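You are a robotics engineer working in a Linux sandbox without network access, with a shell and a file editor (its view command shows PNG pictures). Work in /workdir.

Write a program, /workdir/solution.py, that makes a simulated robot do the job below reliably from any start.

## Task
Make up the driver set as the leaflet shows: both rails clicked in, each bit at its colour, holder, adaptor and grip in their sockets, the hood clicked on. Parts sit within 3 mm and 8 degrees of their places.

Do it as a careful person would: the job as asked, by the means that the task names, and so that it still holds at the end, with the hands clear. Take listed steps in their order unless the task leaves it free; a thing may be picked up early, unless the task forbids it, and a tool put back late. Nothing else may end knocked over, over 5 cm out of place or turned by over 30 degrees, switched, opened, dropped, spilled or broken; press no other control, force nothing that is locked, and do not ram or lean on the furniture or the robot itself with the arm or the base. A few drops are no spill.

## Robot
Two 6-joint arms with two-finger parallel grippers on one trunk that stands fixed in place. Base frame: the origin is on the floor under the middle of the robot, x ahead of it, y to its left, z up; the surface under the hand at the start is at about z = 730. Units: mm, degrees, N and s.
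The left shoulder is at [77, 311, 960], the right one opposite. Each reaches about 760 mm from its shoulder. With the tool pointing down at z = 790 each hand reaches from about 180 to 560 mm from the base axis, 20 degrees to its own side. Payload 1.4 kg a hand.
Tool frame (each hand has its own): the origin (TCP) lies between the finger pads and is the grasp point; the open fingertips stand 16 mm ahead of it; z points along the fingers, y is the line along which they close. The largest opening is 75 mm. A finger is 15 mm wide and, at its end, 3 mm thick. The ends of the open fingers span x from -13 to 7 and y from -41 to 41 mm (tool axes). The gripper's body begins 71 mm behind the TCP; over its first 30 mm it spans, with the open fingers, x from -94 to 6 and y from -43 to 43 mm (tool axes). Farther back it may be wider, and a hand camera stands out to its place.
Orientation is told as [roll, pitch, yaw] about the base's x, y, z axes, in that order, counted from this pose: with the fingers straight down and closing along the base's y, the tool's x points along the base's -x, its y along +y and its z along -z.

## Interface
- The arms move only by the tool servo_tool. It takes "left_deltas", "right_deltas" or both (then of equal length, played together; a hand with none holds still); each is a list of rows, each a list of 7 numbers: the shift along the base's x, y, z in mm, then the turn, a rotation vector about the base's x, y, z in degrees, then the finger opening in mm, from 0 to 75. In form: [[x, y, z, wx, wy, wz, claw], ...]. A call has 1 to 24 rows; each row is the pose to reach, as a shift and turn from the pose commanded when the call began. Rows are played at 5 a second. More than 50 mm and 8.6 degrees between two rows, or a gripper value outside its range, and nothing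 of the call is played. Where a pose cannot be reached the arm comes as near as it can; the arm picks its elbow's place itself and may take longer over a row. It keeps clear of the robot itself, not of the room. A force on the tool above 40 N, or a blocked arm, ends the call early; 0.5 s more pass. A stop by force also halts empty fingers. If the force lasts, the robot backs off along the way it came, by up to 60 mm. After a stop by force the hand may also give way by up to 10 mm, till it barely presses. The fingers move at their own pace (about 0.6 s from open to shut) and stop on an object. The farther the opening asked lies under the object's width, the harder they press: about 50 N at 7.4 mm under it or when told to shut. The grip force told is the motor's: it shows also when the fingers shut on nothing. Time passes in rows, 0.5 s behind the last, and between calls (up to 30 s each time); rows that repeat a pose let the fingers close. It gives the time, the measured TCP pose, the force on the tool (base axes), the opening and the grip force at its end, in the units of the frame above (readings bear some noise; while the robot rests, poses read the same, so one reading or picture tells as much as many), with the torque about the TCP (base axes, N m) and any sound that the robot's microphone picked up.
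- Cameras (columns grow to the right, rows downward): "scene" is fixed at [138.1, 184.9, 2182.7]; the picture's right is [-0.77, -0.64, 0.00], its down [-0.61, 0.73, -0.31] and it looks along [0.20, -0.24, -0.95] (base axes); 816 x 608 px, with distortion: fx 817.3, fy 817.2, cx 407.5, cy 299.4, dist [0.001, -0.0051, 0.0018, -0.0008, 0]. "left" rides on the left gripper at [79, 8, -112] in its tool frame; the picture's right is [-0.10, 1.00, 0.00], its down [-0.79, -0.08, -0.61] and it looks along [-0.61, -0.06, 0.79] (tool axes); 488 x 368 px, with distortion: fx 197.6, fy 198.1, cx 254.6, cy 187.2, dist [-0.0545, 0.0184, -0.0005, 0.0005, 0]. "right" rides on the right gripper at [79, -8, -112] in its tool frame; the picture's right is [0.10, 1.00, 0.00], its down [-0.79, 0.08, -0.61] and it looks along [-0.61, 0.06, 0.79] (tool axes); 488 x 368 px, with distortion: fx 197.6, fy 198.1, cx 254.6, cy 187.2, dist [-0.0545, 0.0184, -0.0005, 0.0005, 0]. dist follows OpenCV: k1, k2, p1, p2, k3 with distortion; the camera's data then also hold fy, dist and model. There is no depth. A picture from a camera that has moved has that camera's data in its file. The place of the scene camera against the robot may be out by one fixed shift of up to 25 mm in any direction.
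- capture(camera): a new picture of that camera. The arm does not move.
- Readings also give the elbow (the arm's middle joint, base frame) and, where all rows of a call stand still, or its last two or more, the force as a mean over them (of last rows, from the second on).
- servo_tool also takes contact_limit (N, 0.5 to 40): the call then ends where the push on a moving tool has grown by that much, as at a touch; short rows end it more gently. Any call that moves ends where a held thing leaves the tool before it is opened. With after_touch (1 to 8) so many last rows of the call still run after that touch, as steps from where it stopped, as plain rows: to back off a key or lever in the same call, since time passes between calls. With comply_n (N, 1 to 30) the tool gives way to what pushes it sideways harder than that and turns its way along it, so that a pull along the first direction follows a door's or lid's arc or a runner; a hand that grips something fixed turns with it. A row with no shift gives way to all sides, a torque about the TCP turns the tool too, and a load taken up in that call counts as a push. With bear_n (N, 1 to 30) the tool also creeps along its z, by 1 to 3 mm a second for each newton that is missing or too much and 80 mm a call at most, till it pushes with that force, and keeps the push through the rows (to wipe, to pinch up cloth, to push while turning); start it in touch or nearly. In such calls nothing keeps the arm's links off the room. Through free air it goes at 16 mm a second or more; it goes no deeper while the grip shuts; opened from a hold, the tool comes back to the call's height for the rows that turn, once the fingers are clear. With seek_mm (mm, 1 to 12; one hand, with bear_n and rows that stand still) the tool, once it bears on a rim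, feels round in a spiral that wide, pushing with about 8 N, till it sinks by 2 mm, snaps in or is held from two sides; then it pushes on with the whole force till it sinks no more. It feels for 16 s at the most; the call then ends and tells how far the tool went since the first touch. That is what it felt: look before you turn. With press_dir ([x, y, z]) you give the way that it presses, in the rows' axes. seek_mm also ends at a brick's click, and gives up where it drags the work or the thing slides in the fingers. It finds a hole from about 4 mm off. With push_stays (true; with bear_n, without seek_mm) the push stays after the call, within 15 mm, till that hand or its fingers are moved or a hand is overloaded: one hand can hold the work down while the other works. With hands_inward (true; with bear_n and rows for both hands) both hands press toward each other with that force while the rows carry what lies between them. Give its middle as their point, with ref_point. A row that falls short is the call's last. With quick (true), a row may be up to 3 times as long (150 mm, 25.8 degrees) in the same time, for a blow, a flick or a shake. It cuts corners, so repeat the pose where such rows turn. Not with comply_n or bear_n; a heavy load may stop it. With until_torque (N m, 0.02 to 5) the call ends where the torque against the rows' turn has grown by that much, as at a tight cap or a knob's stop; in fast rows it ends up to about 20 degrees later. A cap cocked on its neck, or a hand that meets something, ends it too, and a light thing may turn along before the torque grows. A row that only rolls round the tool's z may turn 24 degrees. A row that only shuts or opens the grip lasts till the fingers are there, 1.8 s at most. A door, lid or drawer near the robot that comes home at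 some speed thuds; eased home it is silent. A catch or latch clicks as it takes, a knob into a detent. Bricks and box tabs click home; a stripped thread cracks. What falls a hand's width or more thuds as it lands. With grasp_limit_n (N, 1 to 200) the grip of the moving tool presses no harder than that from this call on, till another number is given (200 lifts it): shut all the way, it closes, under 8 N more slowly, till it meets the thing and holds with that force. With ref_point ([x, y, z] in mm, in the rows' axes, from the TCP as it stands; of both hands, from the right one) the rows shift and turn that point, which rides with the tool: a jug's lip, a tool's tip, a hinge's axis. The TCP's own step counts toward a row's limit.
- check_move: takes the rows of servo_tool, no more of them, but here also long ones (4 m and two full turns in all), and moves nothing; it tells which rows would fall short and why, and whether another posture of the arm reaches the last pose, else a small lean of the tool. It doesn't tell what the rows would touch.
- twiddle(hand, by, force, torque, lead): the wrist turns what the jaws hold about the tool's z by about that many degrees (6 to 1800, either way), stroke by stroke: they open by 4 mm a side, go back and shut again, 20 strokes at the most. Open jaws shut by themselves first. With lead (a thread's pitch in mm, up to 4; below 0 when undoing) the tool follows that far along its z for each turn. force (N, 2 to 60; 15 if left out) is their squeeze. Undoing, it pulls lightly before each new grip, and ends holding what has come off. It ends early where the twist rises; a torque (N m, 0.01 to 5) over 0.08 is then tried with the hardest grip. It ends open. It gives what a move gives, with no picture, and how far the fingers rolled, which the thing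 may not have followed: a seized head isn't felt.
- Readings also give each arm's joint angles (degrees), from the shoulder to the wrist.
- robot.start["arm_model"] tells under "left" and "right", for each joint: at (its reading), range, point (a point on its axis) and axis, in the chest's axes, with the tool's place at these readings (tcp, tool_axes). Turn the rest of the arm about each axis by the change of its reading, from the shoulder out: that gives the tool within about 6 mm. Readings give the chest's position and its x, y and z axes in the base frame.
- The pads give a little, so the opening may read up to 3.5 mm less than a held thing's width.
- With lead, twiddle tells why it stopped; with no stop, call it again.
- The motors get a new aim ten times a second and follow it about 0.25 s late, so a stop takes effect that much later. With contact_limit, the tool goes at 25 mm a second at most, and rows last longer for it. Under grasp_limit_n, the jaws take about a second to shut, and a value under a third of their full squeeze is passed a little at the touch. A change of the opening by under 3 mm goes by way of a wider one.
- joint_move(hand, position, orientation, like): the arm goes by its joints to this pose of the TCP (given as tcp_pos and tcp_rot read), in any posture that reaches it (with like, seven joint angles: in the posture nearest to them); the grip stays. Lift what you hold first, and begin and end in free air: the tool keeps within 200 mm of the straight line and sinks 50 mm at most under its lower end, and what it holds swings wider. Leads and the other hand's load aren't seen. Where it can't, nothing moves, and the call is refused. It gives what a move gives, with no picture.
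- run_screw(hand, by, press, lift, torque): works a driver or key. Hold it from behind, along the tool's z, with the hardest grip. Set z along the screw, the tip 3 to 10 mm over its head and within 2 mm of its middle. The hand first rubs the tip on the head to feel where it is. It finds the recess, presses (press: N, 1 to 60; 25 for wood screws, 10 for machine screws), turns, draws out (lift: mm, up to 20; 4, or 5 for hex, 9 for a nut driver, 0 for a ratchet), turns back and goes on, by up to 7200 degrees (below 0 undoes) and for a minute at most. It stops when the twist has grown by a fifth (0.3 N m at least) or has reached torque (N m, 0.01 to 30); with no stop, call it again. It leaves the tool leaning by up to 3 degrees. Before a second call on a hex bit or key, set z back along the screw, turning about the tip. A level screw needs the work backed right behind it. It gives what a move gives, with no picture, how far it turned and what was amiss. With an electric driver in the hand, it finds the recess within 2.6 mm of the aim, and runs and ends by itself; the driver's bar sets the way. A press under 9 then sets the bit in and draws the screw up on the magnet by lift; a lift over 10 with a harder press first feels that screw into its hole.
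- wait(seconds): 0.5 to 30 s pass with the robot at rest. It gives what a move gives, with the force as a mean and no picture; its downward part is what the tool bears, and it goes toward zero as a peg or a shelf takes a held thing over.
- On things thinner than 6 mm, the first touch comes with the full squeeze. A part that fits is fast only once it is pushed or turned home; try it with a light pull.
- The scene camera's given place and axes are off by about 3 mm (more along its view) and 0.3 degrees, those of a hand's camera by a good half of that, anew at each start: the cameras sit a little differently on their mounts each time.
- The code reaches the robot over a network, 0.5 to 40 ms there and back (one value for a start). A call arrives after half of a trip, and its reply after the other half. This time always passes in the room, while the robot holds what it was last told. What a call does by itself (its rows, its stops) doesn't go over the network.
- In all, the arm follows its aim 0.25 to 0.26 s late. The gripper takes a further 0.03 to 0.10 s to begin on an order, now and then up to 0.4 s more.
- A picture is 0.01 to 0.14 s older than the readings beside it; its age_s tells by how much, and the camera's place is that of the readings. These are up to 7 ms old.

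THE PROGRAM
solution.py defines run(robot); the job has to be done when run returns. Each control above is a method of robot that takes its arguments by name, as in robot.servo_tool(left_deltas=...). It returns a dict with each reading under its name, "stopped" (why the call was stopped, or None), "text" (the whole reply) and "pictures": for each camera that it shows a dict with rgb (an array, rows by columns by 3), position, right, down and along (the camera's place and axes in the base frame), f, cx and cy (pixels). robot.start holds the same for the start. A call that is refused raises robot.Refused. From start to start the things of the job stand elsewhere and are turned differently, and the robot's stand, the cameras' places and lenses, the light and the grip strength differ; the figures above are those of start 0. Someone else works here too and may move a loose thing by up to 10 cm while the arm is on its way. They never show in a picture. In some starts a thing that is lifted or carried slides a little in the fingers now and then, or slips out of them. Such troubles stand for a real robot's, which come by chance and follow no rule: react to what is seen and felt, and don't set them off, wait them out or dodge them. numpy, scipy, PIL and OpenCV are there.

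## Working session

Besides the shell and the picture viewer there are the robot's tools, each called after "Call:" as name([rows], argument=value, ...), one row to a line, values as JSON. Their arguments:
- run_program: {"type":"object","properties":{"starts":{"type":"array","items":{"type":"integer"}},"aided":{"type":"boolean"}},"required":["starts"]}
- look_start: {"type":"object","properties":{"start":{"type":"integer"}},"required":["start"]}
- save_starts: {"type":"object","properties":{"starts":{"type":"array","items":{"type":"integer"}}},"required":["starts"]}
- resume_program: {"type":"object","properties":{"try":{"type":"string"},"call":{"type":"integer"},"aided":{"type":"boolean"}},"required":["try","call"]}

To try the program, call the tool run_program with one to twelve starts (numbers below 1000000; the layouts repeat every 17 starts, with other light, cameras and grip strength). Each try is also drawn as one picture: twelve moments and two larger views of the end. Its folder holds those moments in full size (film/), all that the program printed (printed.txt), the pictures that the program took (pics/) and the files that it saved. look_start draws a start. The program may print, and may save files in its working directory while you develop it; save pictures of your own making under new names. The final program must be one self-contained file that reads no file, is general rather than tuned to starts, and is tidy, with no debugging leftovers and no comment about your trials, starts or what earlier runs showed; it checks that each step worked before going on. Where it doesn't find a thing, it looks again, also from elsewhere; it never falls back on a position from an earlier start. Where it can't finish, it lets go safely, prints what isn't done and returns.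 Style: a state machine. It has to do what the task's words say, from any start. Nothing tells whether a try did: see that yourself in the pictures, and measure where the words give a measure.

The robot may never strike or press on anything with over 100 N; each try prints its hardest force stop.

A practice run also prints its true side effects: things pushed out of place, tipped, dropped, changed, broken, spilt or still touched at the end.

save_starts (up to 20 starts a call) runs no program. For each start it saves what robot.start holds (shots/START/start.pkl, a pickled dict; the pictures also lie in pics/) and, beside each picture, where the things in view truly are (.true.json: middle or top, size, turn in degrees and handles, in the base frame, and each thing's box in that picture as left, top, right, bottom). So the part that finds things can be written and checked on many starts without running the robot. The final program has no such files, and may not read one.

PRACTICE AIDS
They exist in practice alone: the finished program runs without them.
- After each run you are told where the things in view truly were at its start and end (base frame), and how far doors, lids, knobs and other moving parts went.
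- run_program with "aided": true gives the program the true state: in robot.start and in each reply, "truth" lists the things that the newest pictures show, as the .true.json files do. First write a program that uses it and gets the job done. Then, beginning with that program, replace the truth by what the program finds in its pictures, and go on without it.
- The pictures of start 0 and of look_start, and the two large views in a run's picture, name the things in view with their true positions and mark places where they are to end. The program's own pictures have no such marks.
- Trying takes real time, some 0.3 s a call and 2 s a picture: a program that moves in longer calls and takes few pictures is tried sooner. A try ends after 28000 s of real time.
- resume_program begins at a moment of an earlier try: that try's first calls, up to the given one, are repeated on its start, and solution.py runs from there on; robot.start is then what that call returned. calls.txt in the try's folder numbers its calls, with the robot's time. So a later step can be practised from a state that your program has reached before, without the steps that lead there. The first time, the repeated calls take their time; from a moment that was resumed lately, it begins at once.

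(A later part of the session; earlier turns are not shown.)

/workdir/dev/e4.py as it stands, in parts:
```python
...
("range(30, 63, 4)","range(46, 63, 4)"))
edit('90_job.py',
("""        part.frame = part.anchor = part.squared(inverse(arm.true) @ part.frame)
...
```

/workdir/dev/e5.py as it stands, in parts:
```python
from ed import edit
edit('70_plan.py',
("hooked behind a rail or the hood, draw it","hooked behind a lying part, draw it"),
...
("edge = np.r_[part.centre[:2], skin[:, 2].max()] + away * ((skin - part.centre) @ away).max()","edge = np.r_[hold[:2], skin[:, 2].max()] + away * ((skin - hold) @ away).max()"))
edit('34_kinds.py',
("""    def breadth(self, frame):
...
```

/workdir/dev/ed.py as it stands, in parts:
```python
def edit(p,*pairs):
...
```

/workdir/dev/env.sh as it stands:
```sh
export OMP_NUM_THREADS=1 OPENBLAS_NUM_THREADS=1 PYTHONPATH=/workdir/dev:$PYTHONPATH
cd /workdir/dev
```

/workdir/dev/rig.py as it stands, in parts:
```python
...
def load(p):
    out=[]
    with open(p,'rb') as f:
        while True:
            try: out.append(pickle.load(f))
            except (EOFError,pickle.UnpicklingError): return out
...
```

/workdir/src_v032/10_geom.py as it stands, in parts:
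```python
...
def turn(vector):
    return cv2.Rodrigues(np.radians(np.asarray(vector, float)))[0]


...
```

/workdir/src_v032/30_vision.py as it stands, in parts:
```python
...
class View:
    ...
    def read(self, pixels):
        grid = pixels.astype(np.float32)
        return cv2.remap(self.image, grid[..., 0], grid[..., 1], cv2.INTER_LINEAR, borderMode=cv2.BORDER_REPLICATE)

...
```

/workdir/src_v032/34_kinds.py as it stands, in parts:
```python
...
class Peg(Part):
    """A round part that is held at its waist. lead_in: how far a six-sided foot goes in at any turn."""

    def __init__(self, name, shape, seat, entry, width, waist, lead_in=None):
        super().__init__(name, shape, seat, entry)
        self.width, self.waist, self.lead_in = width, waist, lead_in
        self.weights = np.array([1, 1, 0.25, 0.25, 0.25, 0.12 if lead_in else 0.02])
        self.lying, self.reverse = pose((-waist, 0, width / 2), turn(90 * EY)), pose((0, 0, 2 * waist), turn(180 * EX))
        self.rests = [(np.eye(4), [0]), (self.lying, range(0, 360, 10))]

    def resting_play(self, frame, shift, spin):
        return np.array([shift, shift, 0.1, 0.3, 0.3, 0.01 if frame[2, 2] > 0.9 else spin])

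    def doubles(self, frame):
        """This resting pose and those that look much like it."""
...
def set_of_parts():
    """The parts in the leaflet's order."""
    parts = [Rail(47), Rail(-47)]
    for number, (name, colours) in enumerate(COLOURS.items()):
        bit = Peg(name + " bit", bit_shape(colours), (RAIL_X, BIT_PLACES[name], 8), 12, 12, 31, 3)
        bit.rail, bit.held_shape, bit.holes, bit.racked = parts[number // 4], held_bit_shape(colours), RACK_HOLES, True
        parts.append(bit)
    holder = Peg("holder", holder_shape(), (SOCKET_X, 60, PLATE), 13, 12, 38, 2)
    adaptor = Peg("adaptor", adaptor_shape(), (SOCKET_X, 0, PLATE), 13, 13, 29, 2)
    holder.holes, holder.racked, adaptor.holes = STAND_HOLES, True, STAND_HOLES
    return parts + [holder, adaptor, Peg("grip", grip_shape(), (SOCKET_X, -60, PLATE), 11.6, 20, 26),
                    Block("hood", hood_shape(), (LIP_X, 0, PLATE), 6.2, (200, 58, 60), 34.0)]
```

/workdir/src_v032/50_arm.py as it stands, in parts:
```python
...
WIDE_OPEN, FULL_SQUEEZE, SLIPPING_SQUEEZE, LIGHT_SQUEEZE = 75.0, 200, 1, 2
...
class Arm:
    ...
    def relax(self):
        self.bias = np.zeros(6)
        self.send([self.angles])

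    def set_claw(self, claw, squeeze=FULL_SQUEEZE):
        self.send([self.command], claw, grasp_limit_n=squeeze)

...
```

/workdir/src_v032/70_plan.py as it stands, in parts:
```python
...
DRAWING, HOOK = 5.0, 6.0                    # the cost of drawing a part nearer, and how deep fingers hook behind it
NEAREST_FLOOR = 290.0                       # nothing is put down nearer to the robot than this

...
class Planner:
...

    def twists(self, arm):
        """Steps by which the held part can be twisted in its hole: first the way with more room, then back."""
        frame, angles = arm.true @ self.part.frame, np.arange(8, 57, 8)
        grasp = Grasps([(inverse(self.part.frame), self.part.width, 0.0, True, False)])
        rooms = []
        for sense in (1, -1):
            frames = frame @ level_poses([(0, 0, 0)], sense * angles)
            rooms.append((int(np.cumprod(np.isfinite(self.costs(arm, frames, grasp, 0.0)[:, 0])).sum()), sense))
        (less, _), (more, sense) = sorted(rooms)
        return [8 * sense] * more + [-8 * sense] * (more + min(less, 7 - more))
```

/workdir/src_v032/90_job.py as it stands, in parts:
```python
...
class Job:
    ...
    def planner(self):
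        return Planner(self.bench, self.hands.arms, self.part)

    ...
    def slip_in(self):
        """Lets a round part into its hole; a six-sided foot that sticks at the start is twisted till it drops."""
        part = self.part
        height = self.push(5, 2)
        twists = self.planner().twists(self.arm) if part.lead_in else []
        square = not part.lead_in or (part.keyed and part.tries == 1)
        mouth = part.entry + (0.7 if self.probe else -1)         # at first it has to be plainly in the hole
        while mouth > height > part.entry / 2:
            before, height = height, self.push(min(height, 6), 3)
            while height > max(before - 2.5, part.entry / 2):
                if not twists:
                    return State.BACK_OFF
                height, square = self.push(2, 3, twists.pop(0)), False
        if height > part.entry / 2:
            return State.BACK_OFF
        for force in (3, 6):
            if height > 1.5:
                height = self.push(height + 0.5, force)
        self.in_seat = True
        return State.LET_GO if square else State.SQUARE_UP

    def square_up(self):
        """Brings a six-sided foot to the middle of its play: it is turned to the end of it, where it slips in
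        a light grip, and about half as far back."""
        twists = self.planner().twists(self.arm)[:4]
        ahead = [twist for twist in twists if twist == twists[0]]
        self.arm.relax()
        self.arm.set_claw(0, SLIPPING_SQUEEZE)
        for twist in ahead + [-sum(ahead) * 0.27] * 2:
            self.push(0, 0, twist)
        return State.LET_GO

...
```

Call:
run_program(starts=[161,170,171,172,173,174,178,181,184,185], aided=true)

```text
start 161: the program ran to its end; ended at 937 s after 599 calls; force stops 0; side effects: none; picture: runs/041_start161/film.png
truly, at the start (base frame, mm): red collar bit middle [510.0, 180.0, 765.0], turned -90.0 degrees; orange collar bit middle [450.0, 140.0, 765.0], turned -90.0 degrees; yellow collar bit middle [510.0, 100.0, 765.0], turned -90.0 degrees; green collar bit middle [450.0, 220.0, 765.0], turned -90.0 degrees; blue collar bit middle [450.0, 100.0, 765.0], turned -90.0 degrees; purple collar bit middle [510.0, 140.0, 765.0], turned -90.0 degrees; pink collar bit middle [450.0, 180.0, 765.0], turned -90.0 degrees; white collar bit middle [510.0, 220.0, 765.0], turned -90.0 degrees; silver bit holder middle [435.0, -315.0, 767.0], turned -90.0 degrees; gold socket adaptor middle [457.0, -231.0, 762.0], turned -36.0 degrees; stubby grip middle [379.0, -408.0, 765.0], turned 50.0 degrees; bit rail middle [673.0, -21.0, 738.0], turned -92.0 degrees; bit rail middle [605.0, -118.0, 747.0], turned -56.0 degrees; clear hood middle [530.0, -335.0, 770.0], turned -90.0 degrees; driver case middle [470.0, -80.0, 749.0], turned -90.0 degrees; driver set board middle [510.0, -80.0, 742.0], turned -90.0 degrees
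truly, at the end (base frame, mm): red collar bit middle [476.0, -1.0, 773.0], turned 150.0 degrees; orange collar bit middle [476.0, -23.0, 773.0], turned -89.0 degrees; yellow collar bit middle [476.0, -45.0, 773.0], turned -88.0 degrees; green collar bit middle [476.0, -67.0, 773.0], turned -151.0 degrees; blue collar bit middle [476.0, -95.0, 773.0], turned -30.0 degrees; purple collar bit middle [476.0, -117.0, 773.0], turned -30.0 degrees; pink collar bit middle [476.0, -139.0, 773.0], turned -90.0 degrees; white collar bit middle [476.0, -161.0, 773.0], turned -149.0 degrees; silver bit holder middle [452.0, -21.0, 773.0], turned -25.0 degrees; gold socket adaptor middle [452.0, -81.0, 768.0], turned 32.0 degrees; stubby grip middle [453.0, -141.0, 771.0], turned 137.0 degrees; bit rail middle [476.0, -128.0, 753.0], turned -90.0 degrees; bit rail middle [476.0, -34.0, 753.0], turned 90.0 degrees; clear hood middle [464.0, -81.0, 776.0], turned 90.0 degrees; blue plug middle [458.0, 622.0, 736.0], turned -90.0 degrees; driver case middle [469.0, -81.0, 749.0], turned -90.0 degrees
The set is made up.

start 170: the program ran to its end; ended at 884 s after 609 calls; force stops 0; side effects: none; picture: runs/041_start170/film.png
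truly, at the start (base frame, mm): red collar bit middle [560.0, 130.0, 765.0], turned -90.0 degrees; orange collar bit middle [500.0, 90.0, 765.0], turned -90.0 degrees; yellow collar bit middle [560.0, 50.0, 765.0], turned -90.0 degrees; green collar bit middle [500.0, 170.0, 765.0], turned -90.0 degrees; blue collar bit middle [500.0, 50.0, 765.0], turned -90.0 degrees; purple collar bit middle [560.0, 90.0, 765.0], turned -90.0 degrees; pink collar bit middle [500.0, 130.0, 765.0], turned -90.0 degrees; white collar bit middle [560.0, 170.0, 765.0], turned -90.0 degrees; silver bit holder middle [485.0, -365.0, 767.0], turned -90.0 degrees; gold socket adaptor middle [499.0, -265.0, 762.0], turned 141.0 degrees; stubby grip middle [502.0, -405.0, 765.0], turned -43.0 degrees; bit rail middle [679.0, -61.0, 747.0], turned 165.0 degrees; bit rail middle [694.0, -204.0, 747.0], turned 148.0 degrees; clear hood middle [657.0, -386.0, 770.0], turned -97.0 degrees; driver case middle [520.0, -130.0, 749.0], turned -90.0 degrees; driver set board middle [560.0, -130.0, 742.0], turned -90.0 degrees
truly, at the end (base frame, mm): red collar bit middle [526.0, -50.0, 773.0], turned -149.0 degrees; orange collar bit middle [526.0, -73.0, 773.0], turned -90.0 degrees; yellow collar bit middle [526.0, -95.0, 773.0], turned -30.0 degrees; green collar bit middle [526.0, -117.0, 773.0], turned -150.0 degrees; blue collar bit middle [526.0, -145.0, 773.0], turned -90.0 degrees; purple collar bit middle [526.0, -167.0, 773.0], turned -30.0 degrees; pink collar bit middle [526.0, -189.0, 773.0], turned -30.0 degrees; white collar bit middle [526.0, -211.0, 773.0], turned 91.0 degrees; silver bit holder middle [502.0, -70.0, 773.0], turned -149.0 degrees; gold socket adaptor middle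 [502.0, -131.0, 768.0], turned 90.0 degrees; stubby grip middle [502.0, -191.0, 771.0], turned -135.0 degrees; bit rail middle [526.0, -84.0, 753.0], turned -90.0 degrees; bit rail middle [526.0, -178.0, 753.0], turned -90.0 degrees; clear hood middle [514.0, -131.0, 776.0], turned 90.0 degrees; blue plug middle [508.0, 572.0, 736.0], turned -90.0 degrees; driver case middle [519.0, -131.0, 749.0], turned -90.0 degrees
The set is made up.

start 171: the program ran to its end; ended at 800 s after 538 calls; force stops 0; side effects: none; picture: runs/041_start171/film.png
truly, at the start (base frame, mm): red collar bit middle [510.0, 180.0, 765.0], turned -90.0 degrees; orange collar bit middle [450.0, 140.0, 765.0], turned -90.0 degrees; yellow collar bit middle [510.0, 100.0, 765.0], turned -90.0 degrees; green collar bit middle [450.0, 220.0, 765.0], turned -90.0 degrees; blue collar bit middle [450.0, 100.0, 765.0], turned -90.0 degrees; purple collar bit middle [510.0, 140.0, 765.0], turned -90.0 degrees; pink collar bit middle [450.0, 180.0, 765.0], turned -90.0 degrees; white collar bit middle [510.0, 220.0, 765.0], turned -90.0 degrees; silver bit holder middle [435.0, -315.0, 767.0], turned -90.0 degrees; gold socket adaptor middle [356.0, -278.0, 752.0], turned -84.0 degrees; stubby grip middle [412.0, -364.0, 765.0], turned 132.0 degrees; bit rail middle [645.0, -58.0, 747.0], turned 115.0 degrees; bit rail middle [594.0, -197.0, 747.0], turned 99.0 degrees; clear hood middle [530.0, -335.0, 770.0], turned -90.0 degrees; driver case middle [470.0, -80.0, 749.0], turned -90.0 degrees; driver set board middle [510.0, -80.0, 742.0], turned -90.0 degrees
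truly, at the end (base frame, mm): red collar bit middle [476.0, -1.0, 773.0], turned 150.0 degrees; orange collar bit middle [477.0, -23.0, 773.0], turned -90.0 degrees; yellow collar bit middle [476.0, -45.0, 773.0], turned -89.0 degrees; green collar bit middle [476.0, -67.0, 773.0], turned -90.0 degrees; blue collar bit middle [476.0, -95.0, 773.0], turned -90.0 degrees; purple collar bit middle [476.0, -117.0, 773.0], turned -30.0 degrees; pink collar bit middle [476.0, -139.0, 773.0], turned -90.0 degrees; white collar bit middle [476.0, -161.0, 773.0], turned -30.0 degrees; silver bit holder middle [452.0, -21.0, 773.0], turned 150.0 degrees; gold socket adaptor middle [452.0, -81.0, 768.0], turned -27.0 degrees; stubby grip middle [452.0, -141.0, 771.0], turned -161.0 degrees; bit rail middle [476.0, -34.0, 753.0], turned 90.0 degrees; bit rail middle [476.0, -128.0, 753.0], turned -90.0 degrees; clear hood middle [464.0, -81.0, 776.0], turned 90.0 degrees; blue plug middle [458.0, 622.0, 736.0], turned -90.0 degrees
The set is made up.

start 172: the program ran to its end; ended at 778 s after 505 calls; force stops 0; side effects: none; picture: runs/041_start172/film.png
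truly, at the start (base frame, mm): red collar bit middle [560.0, 230.0, 765.0], turned -90.0 degrees; orange collar bit middle [500.0, 190.0, 765.0], turned -90.0 degrees; yellow collar bit middle [560.0, 150.0, 765.0], turned -90.0 degrees; green collar bit middle [500.0, 270.0, 765.0], turned -90.0 degrees; blue collar bit middle [500.0, 150.0, 765.0], turned -90.0 degrees; purple collar bit middle [560.0, 190.0, 765.0], turned -90.0 degrees; pink collar bit middle [500.0, 230.0, 765.0], turned -90.0 degrees; white collar bit middle [560.0, 270.0, 765.0], turned -90.0 degrees; silver bit holder middle [485.0, -265.0, 767.0], turned -90.0 degrees; gold socket adaptor middle [411.0, -137.0, 752.0], turned 133.0 degrees; stubby grip middle [401.0, -331.0, 755.0], turned -176.0 degrees; bit rail middle [663.0, 7.0, 747.0], turned -8.0 degrees; bit rail middle [622.0, -50.0, 747.0], turned -19.0 degrees; clear hood middle [561.0, -298.0, 770.0], turned -73.0 degrees; driver case middle [520.0, -30.0, 749.0], turned -90.0 degrees; driver set board middle [560.0, -30.0, 742.0], turned -90.0 degrees
truly, at the end (base frame, mm): red collar bit middle [527.0, 50.0, 773.0], turned -90.0 degrees; orange collar bit middle [527.0, 28.0, 773.0], turned -90.0 degrees; yellow collar bit middle [527.0, 6.0, 773.0], turned -90.0 degrees; green collar bit middle [527.0, -16.0, 773.0], turned -151.0 degrees; blue collar bit middle [526.0, -44.0, 773.0], turned -30.0 degrees; purple collar bit middle [526.0, -66.0, 773.0], turned -30.0 degrees; pink collar bit middle [526.0, -88.0, 773.0], turned -150.0 degrees; white collar bit middle [526.0, -110.0, 773.0], turned -30.0 degrees; silver bit holder middle [503.0, 30.0, 773.0], turned -152.0 degrees; gold socket adaptor middle [503.0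, -30.0, 768.0], turned -151.0 degrees; stubby grip middle [503.0, -90.0, 771.0], turned -107.0 degrees; bit rail middle [526.0, -77.0, 753.0], turned -90.0 degrees; bit rail middle [527.0, 17.0, 753.0], turned 90.0 degrees; clear hood middle [515.0, -30.0, 776.0], turned 90.0 degrees; blue plug middle [508.0, 672.0, 736.0], turned -90.0 degrees
The set is made up.

start 173: the program ran to its end; ended at 644 s after 451 calls; force stops 0; side effects: none; picture: runs/041_start173/film.png
truly, at the start (base frame, mm): red collar bit middle [510.0, 130.0, 765.0], turned -90.0 degrees; orange collar bit middle [450.0, 90.0, 765.0], turned -90.0 degrees; yellow collar bit middle [510.0, 50.0, 765.0], turned -90.0 degrees; green collar bit middle [450.0, 170.0, 765.0], turned -90.0 degrees; blue collar bit middle [450.0, 50.0, 765.0], turned -90.0 degrees; purple collar bit middle [510.0, 90.0, 765.0], turned -90.0 degrees; pink collar bit middle [450.0, 130.0, 765.0], turned -90.0 degrees; white collar bit middle [510.0, 170.0, 765.0], turned -90.0 degrees; silver bit holder middle [435.0, -365.0, 767.0], turned -90.0 degrees; gold socket adaptor middle [400.0, -343.0, 762.0], turned 88.0 degrees; stubby grip middle [394.0, -467.0, 765.0], turned 48.0 degrees; bit rail middle [573.0, -48.0, 747.0], turned -105.0 degrees; bit rail middle [627.0, -194.0, 747.0], turned -168.0 degrees; clear hood middle [578.0, -400.0, 770.0], turned 150.0 degrees; driver case middle [470.0, -130.0, 749.0], turned -90.0 degrees; driver set board middle [510.0, -130.0, 742.0], turned -90.0 degrees
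truly, at the end (base frame, mm): red collar bit middle [476.0, -50.0, 773.0], turned -152.0 degrees; orange collar bit middle [476.0, -72.0, 773.0], turned -92.0 degrees; yellow collar bit middle [476.0, -94.0, 773.0], turned -29.0 degrees; green collar bit middle [476.0, -117.0, 773.0], turned -29.0 degrees; blue collar bit middle [476.0, -145.0, 773.0], turned -30.0 degrees; purple collar bit middle [476.0, -167.0, 773.0], turned -91.0 degrees; pink collar bit middle [476.0, -189.0, 773.0], turned -30.0 degrees; white collar bit middle [476.0, -210.0, 773.0], turned -150.0 degrees; silver bit holder middle [452.0, -70.0, 773.0], turned -30.0 degrees; gold socket adaptor middle [453.0, -130.0, 768.0], turned 31.0 degrees; stubby grip middle [453.0, -191.0, 771.0], turned 96.0 degrees; bit rail middle [476.0, -177.0, 753.0], turned -90.0 degrees; bit rail middle [476.0, -83.0, 753.0], turned -90.0 degrees; clear hood middle [464.0, -130.0, 776.0], turned -90.0 degrees; blue plug middle [458.0, 572.0, 736.0], turned -90.0 degrees; driver case middle [469.0, -130.0, 749.0], turned -90.0 degrees
The set is made up.

start 174: the program ran to its end; ended at 807 s after 555 calls; force stops 0; side effects: none; picture: runs/041_start174/film.png
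truly, at the start (base frame, mm): red collar bit middle [510.0, 180.0, 765.0], turned -90.0 degrees; orange collar bit middle [450.0, 140.0, 765.0], turned -90.0 degrees; yellow collar bit middle [510.0, 100.0, 765.0], turned -90.0 degrees; green collar bit middle [450.0, 220.0, 765.0], turned -90.0 degrees; blue collar bit middle [450.0, 100.0, 765.0], turned -90.0 degrees; purple collar bit middle [510.0, 140.0, 765.0], turned -90.0 degrees; pink collar bit middle [450.0, 180.0, 765.0], turned -90.0 degrees; white collar bit middle [510.0, 220.0, 765.0], turned -90.0 degrees; silver bit holder middle [435.0, -315.0, 767.0], turned -90.0 degrees; gold socket adaptor middle [405.0, -264.0, 762.0], turned -170.0 degrees; stubby grip middle [365.0, -507.0, 740.0], turned 1.0 degrees; bit rail middle [570.0, -20.0, 747.0], turned -90.0 degrees; bit rail middle [639.0, -223.0, 747.0], turned 40.0 degrees; clear hood middle [503.0, -445.0, 770.0], turned 83.0 degrees; driver case middle [470.0, -80.0, 749.0], turned -90.0 degrees; driver set board middle [510.0, -80.0, 742.0], turned -90.0 degrees
truly, at the end (base frame, mm): red collar bit middle [476.0, 0.0, 773.0], turned 150.0 degrees; orange collar bit middle [476.0, -21.0, 773.0], turned -89.0 degrees; yellow collar bit middle [476.0, -44.0, 773.0], turned -90.0 degrees; green collar bit middle [477.0, -66.0, 773.0], turned -152.0 degrees; blue collar bit middle [476.0, -94.0, 773.0], turned -90.0 degrees; purple collar bit middle [477.0, -116.0, 773.0], turned -29.0 degrees; pink collar bit middle [476.0, -138.0, 773.0], turned -30.0 degrees; white collar bit middle [476.0, -160.0, 773.0], turned -90.0 degrees; silver bit holder middle [453.0, -20.0, 773.0], turned 150.0 degrees; gold socket adaptor middle [452.0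, -80.0, 768.0], turned -90.0 degrees; stubby grip middle [452.0, -140.0, 771.0], turned -32.0 degrees; bit rail middle [476.0, -33.0, 753.0], turned -90.0 degrees; bit rail middle [476.0, -127.0, 753.0], turned 90.0 degrees; clear hood middle [464.0, -80.0, 776.0], turned -90.0 degrees; blue plug middle [458.0, 622.0, 736.0], turned -90.0 degrees; driver case middle [469.0, -80.0, 749.0], turned -90.0 degrees
The set is made up.

start 178: the program ran to its end; ended at 840 s after 542 calls; force stops 0; side effects: none; picture: runs/041_start178/film.png
truly, at the start (base frame, mm): red collar bit middle [510.0, 180.0, 765.0], turned -90.0 degrees; orange collar bit middle [450.0, 140.0, 765.0], turned -90.0 degrees; yellow collar bit middle [510.0, 100.0, 765.0], turned -90.0 degrees; green collar bit middle [450.0, 220.0, 765.0], turned -90.0 degrees; blue collar bit middle [450.0, 100.0, 765.0], turned -90.0 degrees; purple collar bit middle [510.0, 140.0, 765.0], turned -90.0 degrees; pink collar bit middle [450.0, 180.0, 765.0], turned -90.0 degrees; white collar bit middle [510.0, 220.0, 765.0], turned -90.0 degrees; silver bit holder middle [435.0, -315.0, 767.0], turned -90.0 degrees; gold socket adaptor middle [457.0, -231.0, 762.0], turned -36.0 degrees; stubby grip middle [379.0, -408.0, 765.0], turned 50.0 degrees; bit rail middle [673.0, -21.0, 738.0], turned -92.0 degrees; bit rail middle [605.0, -118.0, 747.0], turned -56.0 degrees; clear hood middle [530.0, -335.0, 770.0], turned -90.0 degrees; blue plug middle [458.0, 622.0, 736.0], turned -90.0 degrees; driver case middle [470.0, -80.0, 749.0], turned -90.0 degrees
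truly, at the end (base frame, mm): red collar bit middle [476.0, -1.0, 773.0], turned 149.0 degrees; orange collar bit middle [476.0, -23.0, 773.0], turned -91.0 degrees; yellow collar bit middle [476.0, -44.0, 773.0], turned -89.0 degrees; green collar bit middle [476.0, -67.0, 773.0], turned -92.0 degrees; blue collar bit middle [476.0, -95.0, 773.0], turned -90.0 degrees; purple collar bit middle [476.0, -117.0, 773.0], turned -90.0 degrees; pink collar bit middle [476.0, -139.0, 773.0], turned -90.0 degrees; white collar bit middle [476.0, -161.0, 773.0], turned -149.0 degrees; silver bit holder middle [452.0, -21.0, 773.0], turned 150.0 degrees; gold socket adaptor middle [452.0, -81.0, 768.0], turned 30.0 degrees; stubby grip middle [453.0, -140.0, 771.0], turned 143.0 degrees; bit rail middle [476.0, -128.0, 753.0], turned -90.0 degrees; bit rail middle [476.0, -34.0, 753.0], turned 90.0 degrees; clear hood middle [464.0, -81.0, 776.0], turned -90.0 degrees; blue plug middle [458.0, 622.0, 736.0], turned -90.0 degrees
The set is made up.

start 181: the program ran to its end; ended at 769 s after 488 calls; force stops 0; side effects: none; picture: runs/041_start181/film.png
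truly, at the start (base frame, mm): red collar bit middle [510.0, 280.0, 765.0], turned -90.0 degrees; orange collar bit middle [450.0, 240.0, 765.0], turned -90.0 degrees; yellow collar bit middle [510.0, 200.0, 765.0], turned -90.0 degrees; green collar bit middle [450.0, 320.0, 765.0], turned -90.0 degrees; blue collar bit middle [450.0, 200.0, 765.0], turned -90.0 degrees; purple collar bit middle [510.0, 240.0, 765.0], turned -90.0 degrees; pink collar bit middle [450.0, 280.0, 765.0], turned -90.0 degrees; white collar bit middle [510.0, 320.0, 765.0], turned -90.0 degrees; silver bit holder middle [435.0, -215.0, 767.0], turned -90.0 degrees; gold socket adaptor middle [391.0, -97.0, 762.0], turned 104.0 degrees; stubby grip middle [389.0, -304.0, 765.0], turned -168.0 degrees; bit rail middle [572.0, 124.0, 747.0], turned -132.0 degrees; bit rail middle [593.0, -62.0, 747.0], turned -22.0 degrees; clear hood middle [556.0, -258.0, 770.0], turned -49.0 degrees; blue plug middle [458.0, 722.0, 736.0], turned -90.0 degrees
truly, at the end (base frame, mm): red collar bit middle [476.0, 101.0, 773.0], turned -149.0 degrees; orange collar bit middle [476.0, 78.0, 773.0], turned 150.0 degrees; yellow collar bit middle [477.0, 56.0, 773.0], turned 151.0 degrees; green collar bit middle [477.0, 35.0, 773.0], turned 151.0 degrees; blue collar bit middle [476.0, 6.0, 773.0], turned -90.0 degrees; purple collar bit middle [476.0, -15.0, 773.0], turned 149.0 degrees; pink collar bit middle [476.0, -38.0, 773.0], turned -90.0 degrees; white collar bit middle [476.0, -59.0, 773.0], turned 149.0 degrees; silver bit holder middle [452.0, 80.0, 773.0], turned -30.0 degrees; gold socket adaptor middle [452.0, 21.0, 768.0], turned 150.0 degrees; stubby grip middle [452.0, -40.0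, 771.0], turned -100.0 degrees; bit rail middle [476.0, 67.0, 753.0], turned 90.0 degrees; bit rail middle [476.0, -27.0, 753.0], turned -90.0 degrees; clear hood middle [464.0, 20.0, 776.0], turned 90.0 degrees
The set is made up.

start 184: the program ran to its end; ended at 965 s after 635 calls; force stops 0; side effects: none; picture: runs/041_start184/film.png
truly, at the start (base frame, mm): red collar bit middle [560.0, 130.0, 765.0], turned -90.0 degrees; orange collar bit middle [500.0, 90.0, 765.0], turned -90.0 degrees; yellow collar bit middle [560.0, 50.0, 765.0], turned -90.0 degrees; green collar bit middle [500.0, 170.0, 765.0], turned -90.0 degrees; blue collar bit middle [500.0, 50.0, 765.0], turned -90.0 degrees; purple collar bit middle [560.0, 90.0, 765.0], turned -90.0 degrees; pink collar bit middle [500.0, 130.0, 765.0], turned -90.0 degrees; white collar bit middle [560.0, 170.0, 765.0], turned -90.0 degrees; silver bit holder middle [485.0, -365.0, 767.0], turned -90.0 degrees; gold socket adaptor middle [469.0, -262.0, 762.0], turned -38.0 degrees; stubby grip middle [478.0, -485.0, 765.0], turned -172.0 degrees; bit rail middle [728.0, -113.0, 738.0], turned -99.0 degrees; bit rail middle [591.0, -157.0, 747.0], turned -91.0 degrees; clear hood middle [609.0, -332.0, 770.0], turned -14.0 degrees; driver case middle [520.0, -130.0, 749.0], turned -90.0 degrees; driver set board middle [560.0, -130.0, 742.0], turned -90.0 degrees
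truly, at the end (base frame, mm): red collar bit middle [526.0, -51.0, 773.0], turned -151.0 degrees; orange collar bit middle [526.0, -73.0, 773.0], turned -29.0 degrees; yellow collar bit middle [527.0, -95.0, 773.0], turned -30.0 degrees; green collar bit middle [526.0, -117.0, 773.0], turned -150.0 degrees; blue collar bit middle [527.0, -145.0, 773.0], turned -90.0 degrees; purple collar bit middle [526.0, -167.0, 773.0], turned -90.0 degrees; pink collar bit middle [527.0, -189.0, 773.0], turned -90.0 degrees; white collar bit middle [527.0, -210.0, 773.0], turned -91.0 degrees; silver bit holder middle [502.0, -71.0, 773.0], turned -149.0 degrees; gold socket adaptor middle [502.0, -131.0, 768.0], turned 31.0 degrees; stubby grip middle [503.0, -190.0, 771.0], turned 97.0 degrees; bit rail middle [526.0, -84.0, 753.0], turned -90.0 degrees; bit rail middle [527.0, -178.0, 753.0], turned -90.0 degrees; clear hood middle [515.0, -131.0, 776.0], turned 91.0 degrees; blue plug middle [508.0, 572.0, 736.0], turned -90.0 degrees; driver case middle [520.0, -131.0, 749.0], turned -90.0 degrees
The set is made up.

start 185: the program ran to its end; ended at 933 s after 583 calls; force stops 0; side effects: none; picture: runs/041_start185/film.png
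truly, at the start (base frame, mm): red collar bit middle [510.0, 130.0, 765.0], turned -90.0 degrees; orange collar bit middle [450.0, 90.0, 765.0], turned -90.0 degrees; yellow collar bit middle [510.0, 50.0, 765.0], turned -90.0 degrees; green collar bit middle [450.0, 170.0, 765.0], turned -90.0 degrees; blue collar bit middle [450.0, 50.0, 765.0], turned -90.0 degrees; purple collar bit middle [510.0, 90.0, 765.0], turned -90.0 degrees; pink collar bit middle [450.0, 130.0, 765.0], turned -90.0 degrees; white collar bit middle [510.0, 170.0, 765.0], turned -90.0 degrees; silver bit holder middle [435.0, -365.0, 767.0], turned -90.0 degrees; gold socket adaptor middle [477.0, -288.0, 762.0], turned -147.0 degrees; stubby grip middle [390.0, -457.0, 765.0], turned 102.0 degrees; bit rail middle [643.0, -64.0, 747.0], turned -132.0 degrees; bit rail middle [663.0, -157.0, 743.0], turned 104.0 degrees; clear hood middle [596.0, -366.0, 770.0], turned 66.0 degrees; driver case middle [470.0, -130.0, 749.0], turned -90.0 degrees; driver set board middle [510.0, -130.0, 742.0], turned -90.0 degrees
truly, at the end (base frame, mm): red collar bit middle [476.0, -51.0, 773.0], turned -31.0 degrees; orange collar bit middle [476.0, -73.0, 773.0], turned -91.0 degrees; yellow collar bit middle [476.0, -95.0, 773.0], turned -30.0 degrees; green collar bit middle [476.0, -117.0, 773.0], turned -23.0 degrees; blue collar bit middle [476.0, -145.0, 773.0], turned -30.0 degrees; purple collar bit middle [476.0, -167.0, 773.0], turned -30.0 degrees; pink collar bit middle [476.0, -189.0, 773.0], turned -30.0 degrees; white collar bit middle [476.0, -211.0, 773.0], turned -30.0 degrees; silver bit holder middle [452.0, -71.0, 773.0], turned -31.0 degrees; gold socket adaptor middle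 [452.0, -131.0, 768.0], turned -84.0 degrees; stubby grip middle [452.0, -191.0, 771.0], turned -170.0 degrees; bit rail middle [476.0, -84.0, 753.0], turned -90.0 degrees; bit rail middle [476.0, -178.0, 753.0], turned 90.0 degrees; clear hood middle [464.0, -131.0, 776.0], turned 90.0 degrees; blue plug middle [458.0, 572.0, 736.0], turned -90.0 degrees; driver case middle [469.0, -131.0, 749.0], turned -90.0 degrees
The set is made up.
```

```bash
cd /workdir && . dev/env.sh && cat > t95.py <<'E'
from rig import load
import glob,sys,re,numpy as np
rows=[]
for d in sorted(glob.glob('/workdir/runs/0[34][0-9]_start*')):
    if int(d.split('/')[-1][:3])<int(sys.argv[1]): continue
    try: C=load(d+'/calls.pkl')
    except Exception: continue
    last={}
    for c in C:
        for t in c[2].get('truth',[]) or []:
            if 'centre' in t and ('collar' in t['name'] or 'holder' in t['name'] or 'adaptor' in t['name']): last[t['name']]=t
    txt=open(d+'/out.txt').read()
    for n,t in last.items():
        short=n.replace(' collar','').replace('silver bit ','').replace('gold socket ','')
        sq=len(re.findall('SQUARE_UP '+short,txt))
        if t['centre'][2]>766 and abs(t.get('tilt',0))<5: rows.append((d.split('/')[-1],short,(t['yaw'])%60-30,sq))
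for sq in (0,1):
    e=np.abs([r[2] for r in rows if (r[3]>0)==sq]);print('squared',sq,len(e),np.percentile(e,[50,90,97,99,100]).round(1))
print([(r[0][1:3]+'/'+r[0][9:],r[1],round(r[2],1),r[3]) for r in rows if abs(r[2])>3.2])
E
python3 t95.py 35; grep -n -E "green bit" ../runs/041_start185/out.txt | head -12 | cut -c1-100
```

```text
squared 0 553 [0.  2.  2.  2.5 4. ]
squared 1 94 [ 1.   6.   8.6 11.1 13. ]
[('35/103', 'adaptor', 6.0, 1), ('35/104', 'white bit', -4.0, 1), ('35/104', 'adaptor', 7.0, 1), ('35/108', 'adaptor', 8.0, 1), ('35/111', 'adaptor', -4.0, 1), ('35/112', 'adaptor', 13.0, 1), ('35/113', 'adaptor', 11.0, 1), ('35/115', 'adaptor', 8.0, 1), ('35/116', 'adaptor', 8.0, 1), ('35/118', 'adaptor', -11.0, 1), ('36/112', 'adaptor', 8.0, 1), ('37/127', 'adaptor', 4.0, 1), ('37/134', 'adaptor', 5.0, 1), ('38/141', 'blue bit', 4.0, 0), ('40/162', 'adaptor', 4.0, 1), ('41/161', 'holder', 5.0, 1), ('41/185', 'green bit', 7.0, 1), ('41/185', 'adaptor', 6.0, 1)]
41:23 FIND green bit None
42:23 SURVEY green bit None
44:26 found green bit [-20.4 300.0 24.7] [-0.00 0.00 1.00] 0.87 0.61 False True
45:26 CHOOSE green bit None
316:274 APPROACH green bit right
319:276 GRASP green bit right
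329:284 CARRY green bit right
332:287 LINE_UP green bit right
337:292 SLIP_IN green bit right
342:296 SQUARE_UP green bit right
351:306 LET_GO green bit right
353:310 check green bit [2.5 0.11 -0.14 0.11] 28.40 0.80
```

```bash
cd /workdir && . dev/env.sh && cat > t96.py <<'E'
from rig import load
import glob,sys,re,numpy as np
from scipy.spatial.transform import Rotation
# yaw of the part through SLIP_IN and SQUARE_UP
for d in sorted(glob.glob('/workdir/runs/0[34][0-9]_start*')):
    if int(d.split('/')[-1][:3])<int(sys.argv[1]): continue
    L=[l.split() for l in open(d+'/out.txt')]
    if not any(len(w)>1 and w[1]=='SQUARE_UP' for w in L): continue
    C=load(d+'/calls.pkl')
    for i,w in enumerate(L):
        if len(w)>1 and w[1]=='SQUARE_UP':
            name=' '.join(w[2:-1]);tn={'holder':'silver bit holder','adaptor':'gold socket adaptor'}.get(name,name.replace(' bit',' collar bit'))
            j=max(k for k in range(i) if len(L[k])>1 and L[k][1]=='SLIP_IN');e=next(k for k in range(i,len(L)) if len(L[k])>1 and L[k][1]=='LET_GO')
            def yaw(n):
                for m in range(n,0,-1):
                    for t in C[m][2].get('truth',[]) or []:
                        if t['name']==tn: return round(t['yaw']%60-30)
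            seq=[('|' if k>i else '')+'%s:%d'%(L[k][4].split('.')[0],yaw(int(L[k][0]))) for k in range(j,e) if len(L[k])>1 and L[k][1]=='push']
            print(d.split('/')[-1][1:3]+'/'+d.split('start')[1],name[:4],' '.join(seq),'=>',yaw(int(L[e][0])+4))
E
python3 t96.py 37
```

```text
37/111 adap 0:-11 0:-12 |8:-3 |8:5 |8:13 |8:18 |-8:9 |-8:0 => 0
37/119 whit 0:0 0:0 |-8:-8 |-8:-15 |-8:-16 |6:-9 |6:-2 => -2
37/119 adap 0:2 0:1 |8:9 |8:17 |8:17 |8:19 |-8:10 |-8:2 => 2
37/123 adap 0:-30 0:-30 8:-22 8:-14 8:-6 0:-6 |8:2 |8:10 |8:17 |8:19 |-8:10 |-8:1 => 1
37/124 whit 0:2 0:2 0:2 |-8:-7 |-8:-14 |-8:-15 |-8:-15 |8:-7 |8:2 => 2
37/124 adap 0:-12 |8:-4 |8:4 |8:12 |8:17 |-8:8 |-8:-1 => -1
37/126 adap 0:1 0:1 |8:9 |8:17 |8:19 |8:17 |-8:8 |-8:-1 => -1
37/127 adap 0:5 0:5 |8:13 |8:19 |8:20 |8:22 |-8:13 |-8:4 => 4
37/128 adap 0:-11 |8:-3 |8:5 |8:14 |8:18 |-8:9 |-8:0 => 0
37/131 adap 0:1 0:1 |8:9 |8:16 |8:17 |8:19 |-8:10 |-8:2 => 2
37/133 gree 0:3 0:3 |8:11 |8:16 |8:16 |-6:9 |-6:2 => 1
37/133 whit 0:2 |-8:-7 |-8:-14 |-8:-16 |-8:-16 |8:-7 |8:2 => 2
37/133 adap 0:3 |8:11 |8:18 |8:17 |8:19 |-8:10 |-8:2 => 2
37/134 gree 0:1 |-8:-7 |-8:-14 |-8:-16 |6:-9 |6:-3 => -3
37/134 adap 0:-7 0:-7 |8:1 |8:10 |8:17 |8:23 |-8:14 |-8:5 => 5
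38/136 whit 0:12 0:12 |-8:4 |-8:-4 |-8:-12 |-8:-16 |8:-7 |8:2 => 0
38/136 adap 0:-1 0:-1 |8:7 |8:15 |8:18 |8:18 |-8:9 |-8:1 => 1
38/137 adap 0:24 0:24 8:-29 8:-21 8:-13 8:-5 8:3 8:11 8:18 -8:11 -8:3 -8:-6 -8:-14 -8:-22 -8:-30 -8:22 |8:-30 |8:-22 |8:-14 |8:-6 |-8:-14 |-8:-23 => -23
38/137 adap 0:5 0:4 |8:12 |8:16 |8:18 |8:20 |-8:10 |-8:2 => 1
38/138 blue 0:1 0:1 -8:-6 |8:1 |8:10 |8:15 |-6:9 |-6:2 => 1
38/138 pink 0:-1 0:-1 |8:7 |8:15 |8:15 |8:15 |-8:6 |-8:-2 => -1
38/138 adap 0:-27 0:-27 8:-19 8:-11 8:-3 0:-2 |8:6 |8:14 |8:17 |8:20 |-8:11 |-8:2 => 2
38/139 adap 0:28 0:28 8:-24 8:-16 8:-8 0:-8 |8:0 |8:8 |8:16 |8:19 |-8:11 |-8:2 => 2
38/140 adap 0:-30 0:-30 8:-22 8:-14 8:-6 0:-6 |8:2 |8:10 |8:18 |8:20 |-8:10 |-8:1 => 1
38/141 adap 0:-12 0:-12 |8:-5 |8:3 |8:11 |8:17 |-8:8 |-8:-1 => -1
38/142 adap 0:17 0:17 0:17 |8:20 |8:18 |8:19 |8:18 |-8:9 |-8:0 => 0
38/143 adap 0:22 0:23 8:-29 8:-21 8:-13 0:-13 |8:-5 |8:4 |8:12 |8:17 |-8:8 |-8:0 => 0
38/144 adap 0:3 0:3 |8:11 |8:18 |8:18 |8:19 |-8:11 |-8:2 => 2
38/145 adap 0:-13 0:-13 |8:-5 |8:4 |8:12 |8:18 |-8:10 |-8:1 => 1
39/146 adap 0:5 |8:13 |8:18 |8:18 |8:19 |-8:10 |-8:2 => 2
39/147 adap 0:-17 0:-17 8:-9 |8:-1 |8:7 |8:15 |8:18 |-8:9 |-8:-1 => -1
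39/148 adap 0:22 0:22 8:-30 8:-22 8:-14 8:-7 |-8:-14 |-8:-18 |-8:-17 |-8:-18 |8:-9 |8:0 => 0
39/149 hold 0:-2 |8:6 |8:15 |8:18 |8:21 |-8:11 |-8:2 => 2
39/149 adap 0:1 0:1 |8:9 |8:17 |8:18 |8:19 |-8:10 |-8:1 => 1
39/150 gree 0:0 0:0 |8:8 |8:15 |8:16 |8:16 |-8:7 |-8:-2 => -1
39/150 blue 0:-2 0:-2 |8:6 |8:14 |8:15 |8:16 |-8:7 |-8:-1 => -1
39/150 pink 0:-27 0:-28 -8:24 -8:17 -8:9 0:9 |8:15 |8:15 |8:15 |8:15 |-8:7 |-8:-2 => -2
39/150 whit 0:-22 0:-22 -8:-30 -8:22 -8:14 -8:6 0:6 |8:14 |8:15 |8:15 |8:15 |-8:7 |-8:-2 => -2
39/150 adap 0:23 0:23 8:-29 8:-21 0:-21 8:-13 0:-13 |8:-5 |8:3 |8:11 |8:17 |-8:9 |-8:1 => 1
39/151 adap 0:14 0:14 |8:19 |8:18 |8:20 |8:18 |-8:9 |-8:0 => 0
39/152 adap 0:23 0:23 8:-29 8:-21 8:-13 0:-12 |8:-4 |8:4 |8:12 |8:17 |-8:8 |-8:0 => 0
39/153 whit 0:-26 0:-26 8:-19 8:-11 |-8:-16 |-8:-16 |-8:-16 |-8:-16 |8:-7 |8:2 => 0
39/153 adap 0:0 |8:8 |8:15 |8:17 |8:19 |-8:10 |-8:1 => 1
39/154 adap 0:-4 |8:4 |8:12 |8:17 |8:20 |-8:10 |-8:2 => 2
39/155 adap 0:13 0:13 |8:17 |8:19 |8:16 |8:17 |-8:8 |-8:0 => 0
39/156 purp 0:1 |-8:-7 |-8:-15 |-8:-16 |-8:-16 |8:-7 |8:2 => 2
39/156 adap 0:27 0:27 8:-25 8:-17 8:-9 |8:-1 |8:8 |8:15 |8:18 |-8:9 |-8:0 => 0
39/157 hold 0:1 |8:9 |8:16 |8:17 |8:19 |-8:9 |-8:0 => 0
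39/157 adap 0:28 0:28 8:-24 8:-16 8:-8 0:-8 |8:0 |8:8 |8:15 |8:17 |-8:9 |-8:0 => 0
40/158 yell 0:1 0:1 -8:-7 -8:-15 -8:-23 -8:29 -8:21 -8:13 0:13 0:13 0:13 |0:12 |0:12 => 0
40/158 adap 0:29 0:29 8:-23 8:-15 8:-7 0:-7 |8:1 |8:9 |8:17 |8:19 |-8:10 |-8:1 => 1
40/159 oran 0:7 0:7 8:15 8:23 8:-29 8:-21 8:-13 0:-13 8:-5 0:-5 0:-5 |-8:-11 |-8:-16 |-8:-16 |-8:-16 |8:-7 |8:2 => 1
40/159 adap 0:15 0:15 0:15 |8:18 |8:17 |8:18 |8:16 |-8:8 |-8:-1 => -1
40/160 adap 0:-17 0:-17 8:-10 |8:-1 |8:7 |8:15 |8:20 |-8:11 |-8:3 => 2
40/162 adap 0:9 0:9 |8:16 |8:22 |8:24 |8:23 |-8:13 |-8:5 => 5
40/163 adap 0:-13 0:-13 |8:-5 |8:3 |8:11 |8:18 |-8:9 |-8:0 => 0
40/164 adap 0:-17 0:-17 8:-9 |8:-1 |8:7 |8:15 |8:20 |-8:10 |-8:1 => 1
40/165 adap 0:20 0:20 8:27 8:-25 8:-17 8:-9 |-8:-16 |-8:-20 |-8:-18 |-8:-20 |8:-11 |8:-2 => -2
40/166 adap 0:0 0:0 |8:8 |8:16 |8:18 |8:21 |-8:12 |-8:3 => 3
40/167 whit 0:26 0:26 -8:17 -8:9 |8:16 |8:16 |8:16 |8:16 |-8:7 |-8:-2 => -2
40/167 adap 0:4 |8:12 |8:18 |8:17 |8:18 |-8:9 |-8:0 => 0
40/168 adap 0:-26 0:-26 8:-18 8:-10 0:-10 |8:-2 |8:6 |8:14 |8:18 |-8:9 |-8:1 => 0
40/169 adap 0:24 0:24 8:-27 8:-19 8:-11 0:-11 |-8:-18 |-8:-21 |-8:-19 |-8:-20 |8:-10 |8:-1 => -1
41/161 hold 0:1 |8:9 |8:16 |8:20 |8:24 |-8:15 |-8:6 => 5
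41/161 adap 0:3 0:3 |8:11 |8:18 |8:20 |8:20 |-8:11 |-8:2 => 2
41/170 whit 0:1 0:1 |-8:-7 |-8:-15 |-8:-15 |-8:-16 |8:-7 |8:2 => 1
41/170 adap 0:-20 0:-20 8:-12 0:-12 |8:-5 |8:3 |8:12 |8:17 |-8:9 |-8:0 => 0
41/171 yell 0:-2 |-8:-10 |-8:-16 |-8:-16 |-8:-16 |8:-7 |8:1 => 1
41/171 adap 0:-4 0:-4 |8:3 |8:11 |8:18 |8:21 |-8:12 |-8:3 => 3
41/172 adap 0:-28 0:-28 8:-19 8:-11 8:-3 8:5 8:13 8:21 8:29 -8:21 -8:13 0:12 |-8:4 |-8:-4 |-8:-12 |-8:-19 |8:-11 |8:-2 => -2
41/173 adap 0:9 0:9 |8:17 |8:19 |8:18 |8:19 |-8:10 |-8:1 => 1
41/174 adap 0:-29 0:-29 8:-21 8:-13 8:-5 0:-5 |8:3 |8:11 |8:18 |8:19 |-8:9 |-8:0 => 0
41/178 adap 0:2 0:2 |8:11 |8:17 |8:17 |8:18 |-8:8 |-8:0 => 0
41/181 adap 0:22 0:22 8:-30 8:-22 8:-13 8:-5 0:-5 |-8:-13 |-8:-17 |-8:-17 |-8:-18 |8:-9 |8:0 => 0
41/184 whit 0:-1 0:-1 0:-1 |8:6 |8:14 |8:16 |8:16 |-8:7 |-8:-2 => -1
41/184 adap 0:3 0:3 |8:11 |8:18 |8:18 |8:19 |-8:10 |-8:1 => 1
41/185 gree 0:0 0:0 |8:8 |8:16 |-4:12 |-4:7 => 7
41/185 adap 0:-7 0:-7 |8:1 |8:9 |8:17 |8:23 |-8:15 |-8:6 => 6
```

```bash
cd /workdir && . dev/env.sh && python3 - <<'E'
from ed import edit
edit('70_plan.py',
("""    def twists(self, arm):
        \"\"\"Steps by which the held part can be twisted in its hole: first the way with more room, then back.\"\"\"
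        frame, angles = arm.true @ self.part.frame, np.arange(8, 57, 8)
""","""    def room_to_twist(self, arm):
        \"\"\"By how many steps the held part can be twisted in its hole the one way and the other, and a step of the
        way with more room.\"\"\"
        frame, angles = arm.true @ self.part.frame, TWIST * np.arange(1, 8)
"""),
("""        return [8 * sense] * more + [-8 * sense] * (more + min(less, 7 - more))
""","""        return less, more, TWIST * sense
"""),
("""NEAREST_FLOOR = 290.0 ""","""TWIST = 8.0                                 # the step by which a part is turned in its hole
NEAREST_FLOOR = 290.0 """))
edit('90_job.py',
("""        twists = self.planner().twists(self.arm) if part.lead_in else []
        square = not part.lead_in or (part.keyed and part.tries == 1)
""","""        less, more, step = self.planner().room_to_twist(self.arm) if part.lead_in else (0, 0, 0)
        twists = [step] * more + [-step] * (more + min(less, 7 - more))
        square = not part.lead_in or (part.keyed and (part.tries == 1 or less + more < 3))
"""),
("""        twists = self.planner().twists(self.arm)[:4]
        ahead = [twist for twist in twists if twist == twists[0]]
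        self.arm.relax()
        self.arm.set_claw(0, SLIPPING_SQUEEZE)
        for twist in ahead + [-sum(ahead) * 0.27] * 2:
""","""        less, more, step = self.planner().room_to_twist(self.arm)
        ahead = min(less + more, 4)
        back = min(0.58 * ahead, self.part.slack / TWIST)
        self.arm.relax()
        self.arm.set_claw(0, SLIPPING_SQUEEZE)
        for twist in [-step] * (ahead - more) + [step] * ahead + [-step * back / 2] * 2:
"""))
edit('34_kinds.py',
("""    \"\"\"A round part that is held at its waist. lead_in: how far a six-sided foot goes in at any turn.\"\"\"

    def __init__(self, name, shape, seat, entry, width, waist, lead_in=None):
        super().__init__(name, shape, seat, entry)
        self.width, self.waist, self.lead_in = width, waist, lead_in
""","""    \"\"\"A round part that is held at its waist. A six-sided foot goes in by its lead_in at any turn, and can turn
    by its slack to either side once it is in.\"\"\"

    def __init__(self, name, shape, seat, entry, width, waist, lead_in=None, slack=None):
        super().__init__(name, shape, seat, entry)
        self.width, self.waist, self.lead_in, self.slack = width, waist, lead_in, slack
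"""),
("12, 12, 31, 3)","12, 12, 31, 3, 16)"),("13, 12, 38, 2)","13, 12, 38, 2, 19)"),("13, 13, 29, 2)","13, 13, 29, 2, 19)"))
E
grep -n "twists(" /workdir/src/*.py; cd /workdir/dev; python3 sm.py 041 2>&1 | cut -c1-330
```

```text
start161 599 END cpu 105 real 1660 | None23 rail123 grip29 red22 oran32 yell27 gree26 blue26 purp24 pink26 whit26 hold141 adap39 hood33
    25:doubt.rai 41:slid.rai 44:SET_.rai 56:doubt.rai*2 92:slid.rai 94:SET_.rai 105:doubt.rai 113:SET_.rai 125:doubt.rai 131:doubt.gri 146:FIND.gri 179:slid.ora 319:slid.pin 361:doubt.hol 361:FIND.hol 371:slid.hol 417:BACK.hol*2 564:INSP.hoo 570:doubt.hoo*2
start170 609 END cpu 81 real 1512 | None24 rail101 red46 oran39 yell26 gree29 blue23 purp38 pink28 whit73 hold25 adap46 grip27 hood82
    26:doubt.rai 42:SET_.rai 53:doubt.rai*2 93:SET_.rai 104:doubt.rai 183:slid.ora 212:doubt.yel 367:SET_.whi 392:slid.whi 525:INSP.hoo 531:DRAW.hoo 533:doubt.hoo 540:LOST 542:doubt.hoo*2 569:BACK.hoo*2
start171 538 END cpu 83 real 1364 | None23 yell39 rail107 red26 oran27 gree30 blue36 purp31 pink29 whit40 hold39 adap41 grip31 hood37
    23:FIND.yel 28:doubt.rai 48:SET_.rai 59:doubt.rai*2 95:slid.rai 98:SET_.rai 108:doubt.rai 235:slid.gre 380:INSP.whi 438:slid.ada 499:INSP.hoo 505:doubt.hoo*2
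start172 505 END cpu 78 real 1293 | None23 grip51 rail79 red29 oran26 yell29 gree28 blue23 purp23 pink29 whit33 hold24 adap62 hood44
    23:FIND.gri 49:doubt.rai*2 89:SET_.rai 103:doubt.rai 339:INSP.whi 354:slid.hol 382:slid.ada 459:INSP.hoo 467:doubt.hoo*2 476:slid.hoo
start173 451 END cpu 71 real 1098 | None23 rail69 red31 oran34 yell26 gree20 blue22 purp30 pink25 whit37 hold27 adap40 grip32 hood33
    25:doubt.rai*2 60:SET_.rai 71:doubt.rai 168:slid.yel*2 241:slid.pur 290:slid.whi 311:INSP.whi 416:INSP.hoo 424:doubt.hoo
start174 555 END cpu 90 real 1368 | None23 grip106 rail71 red27 oran24 yell26 gree27 blue32 purp28 pink38 whit33 hold26 adap50 hood42
    23:FIND.gri 46:doubt.hol 53:doubt.rai*2 267:slid.pur 450:SET_.gri 481:BACK.gri*2 511:INSP.hoo 520:doubt.hoo
start178 542 END cpu 116 real 1411 | None23 rail159 red25 oran30 yell25 gree25 blue24 purp28 pink26 whit32 hold26 adap43 grip26 hood48
    23:FIND.rai 27:doubt.rai 38:slid.rai 41:SET_.rai 53:doubt.rai*2 92:slid.rai 95:SET_.rai 97:LOST 107:doubt.rai 116:SET_.rai 130:doubt.rai 139:SET_.rai 151:doubt.rai 192:slid.red 227:slid.ora 247:slid.yel 407:slid.hol 492:INSP.hoo 498:doubt.hoo*2 505:!stopped in row 12 (right hand): th 507:!the jaws are empty 508:FIND.hoo 512:
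start181 488 END cpu 97 real 1246 | None23 grip55 rail64 red28 oran20 yell24 gree24 blue26 purp30 pink27 whit41 hold36 adap51 hood37
    23:FIND.gri 27:doubt.rai 38:doubt.hoo 51:doubt.rai 72:BACK.rai 91:doubt.rai 168:slid.yel*2 246:slid.pur 325:INSP.whi 336:LOST 343:slid.hol 421:doubt.hoo*2 449:INSP.hoo 459:doubt.hoo 466:slid.hoo
start184 635 END cpu 118 real 1624 | None23 rail186 red46 oran26 yell31 gree27 blue25 purp28 pink24 whit67 hold24 adap39 grip43 hood44
    26:doubt.rai 50:slid.rai 50:SET_.rai 68:doubt.rai 76:SET_.rai 88:doubt.rai 97:SET_.rai 109:doubt.rai 118:slid.rai 118:SET_.rai 130:doubt.rai*2 172:slid.rai 174:SET_.rai 185:doubt.rai 193:slid.rai 430:SET_.whi 449:slid.whi 494:slid.hol 520:slid.ada 556:SET_.gri 589:INSP.hoo 595:doubt.hoo*2
start185 583 END cpu 130 real 1513 | None23 gree39 rail156 red39 oran27 yell26 blue24 purp28 pink30 whit44 hold31 adap47 grip28 hood39
    23:FIND.gre 30:doubt.rai*2 53:FIND.rai 55:EXAM.rai 57:doubt.rai*3 73:!the jaws are empty 75:FIND.rai 79:doubt.rai 93:SET_.rai 101:FIND.rai 105:doubt.rai 114:SET_.rai 128:doubt.rai 140:SET_.rai 156:doubt.rai 263:slid.yel 347:slid.pur 373:slid.pin 417:BACK.whi 506:slid.ada 542:INSP.hoo 550:doubt.hoo
```

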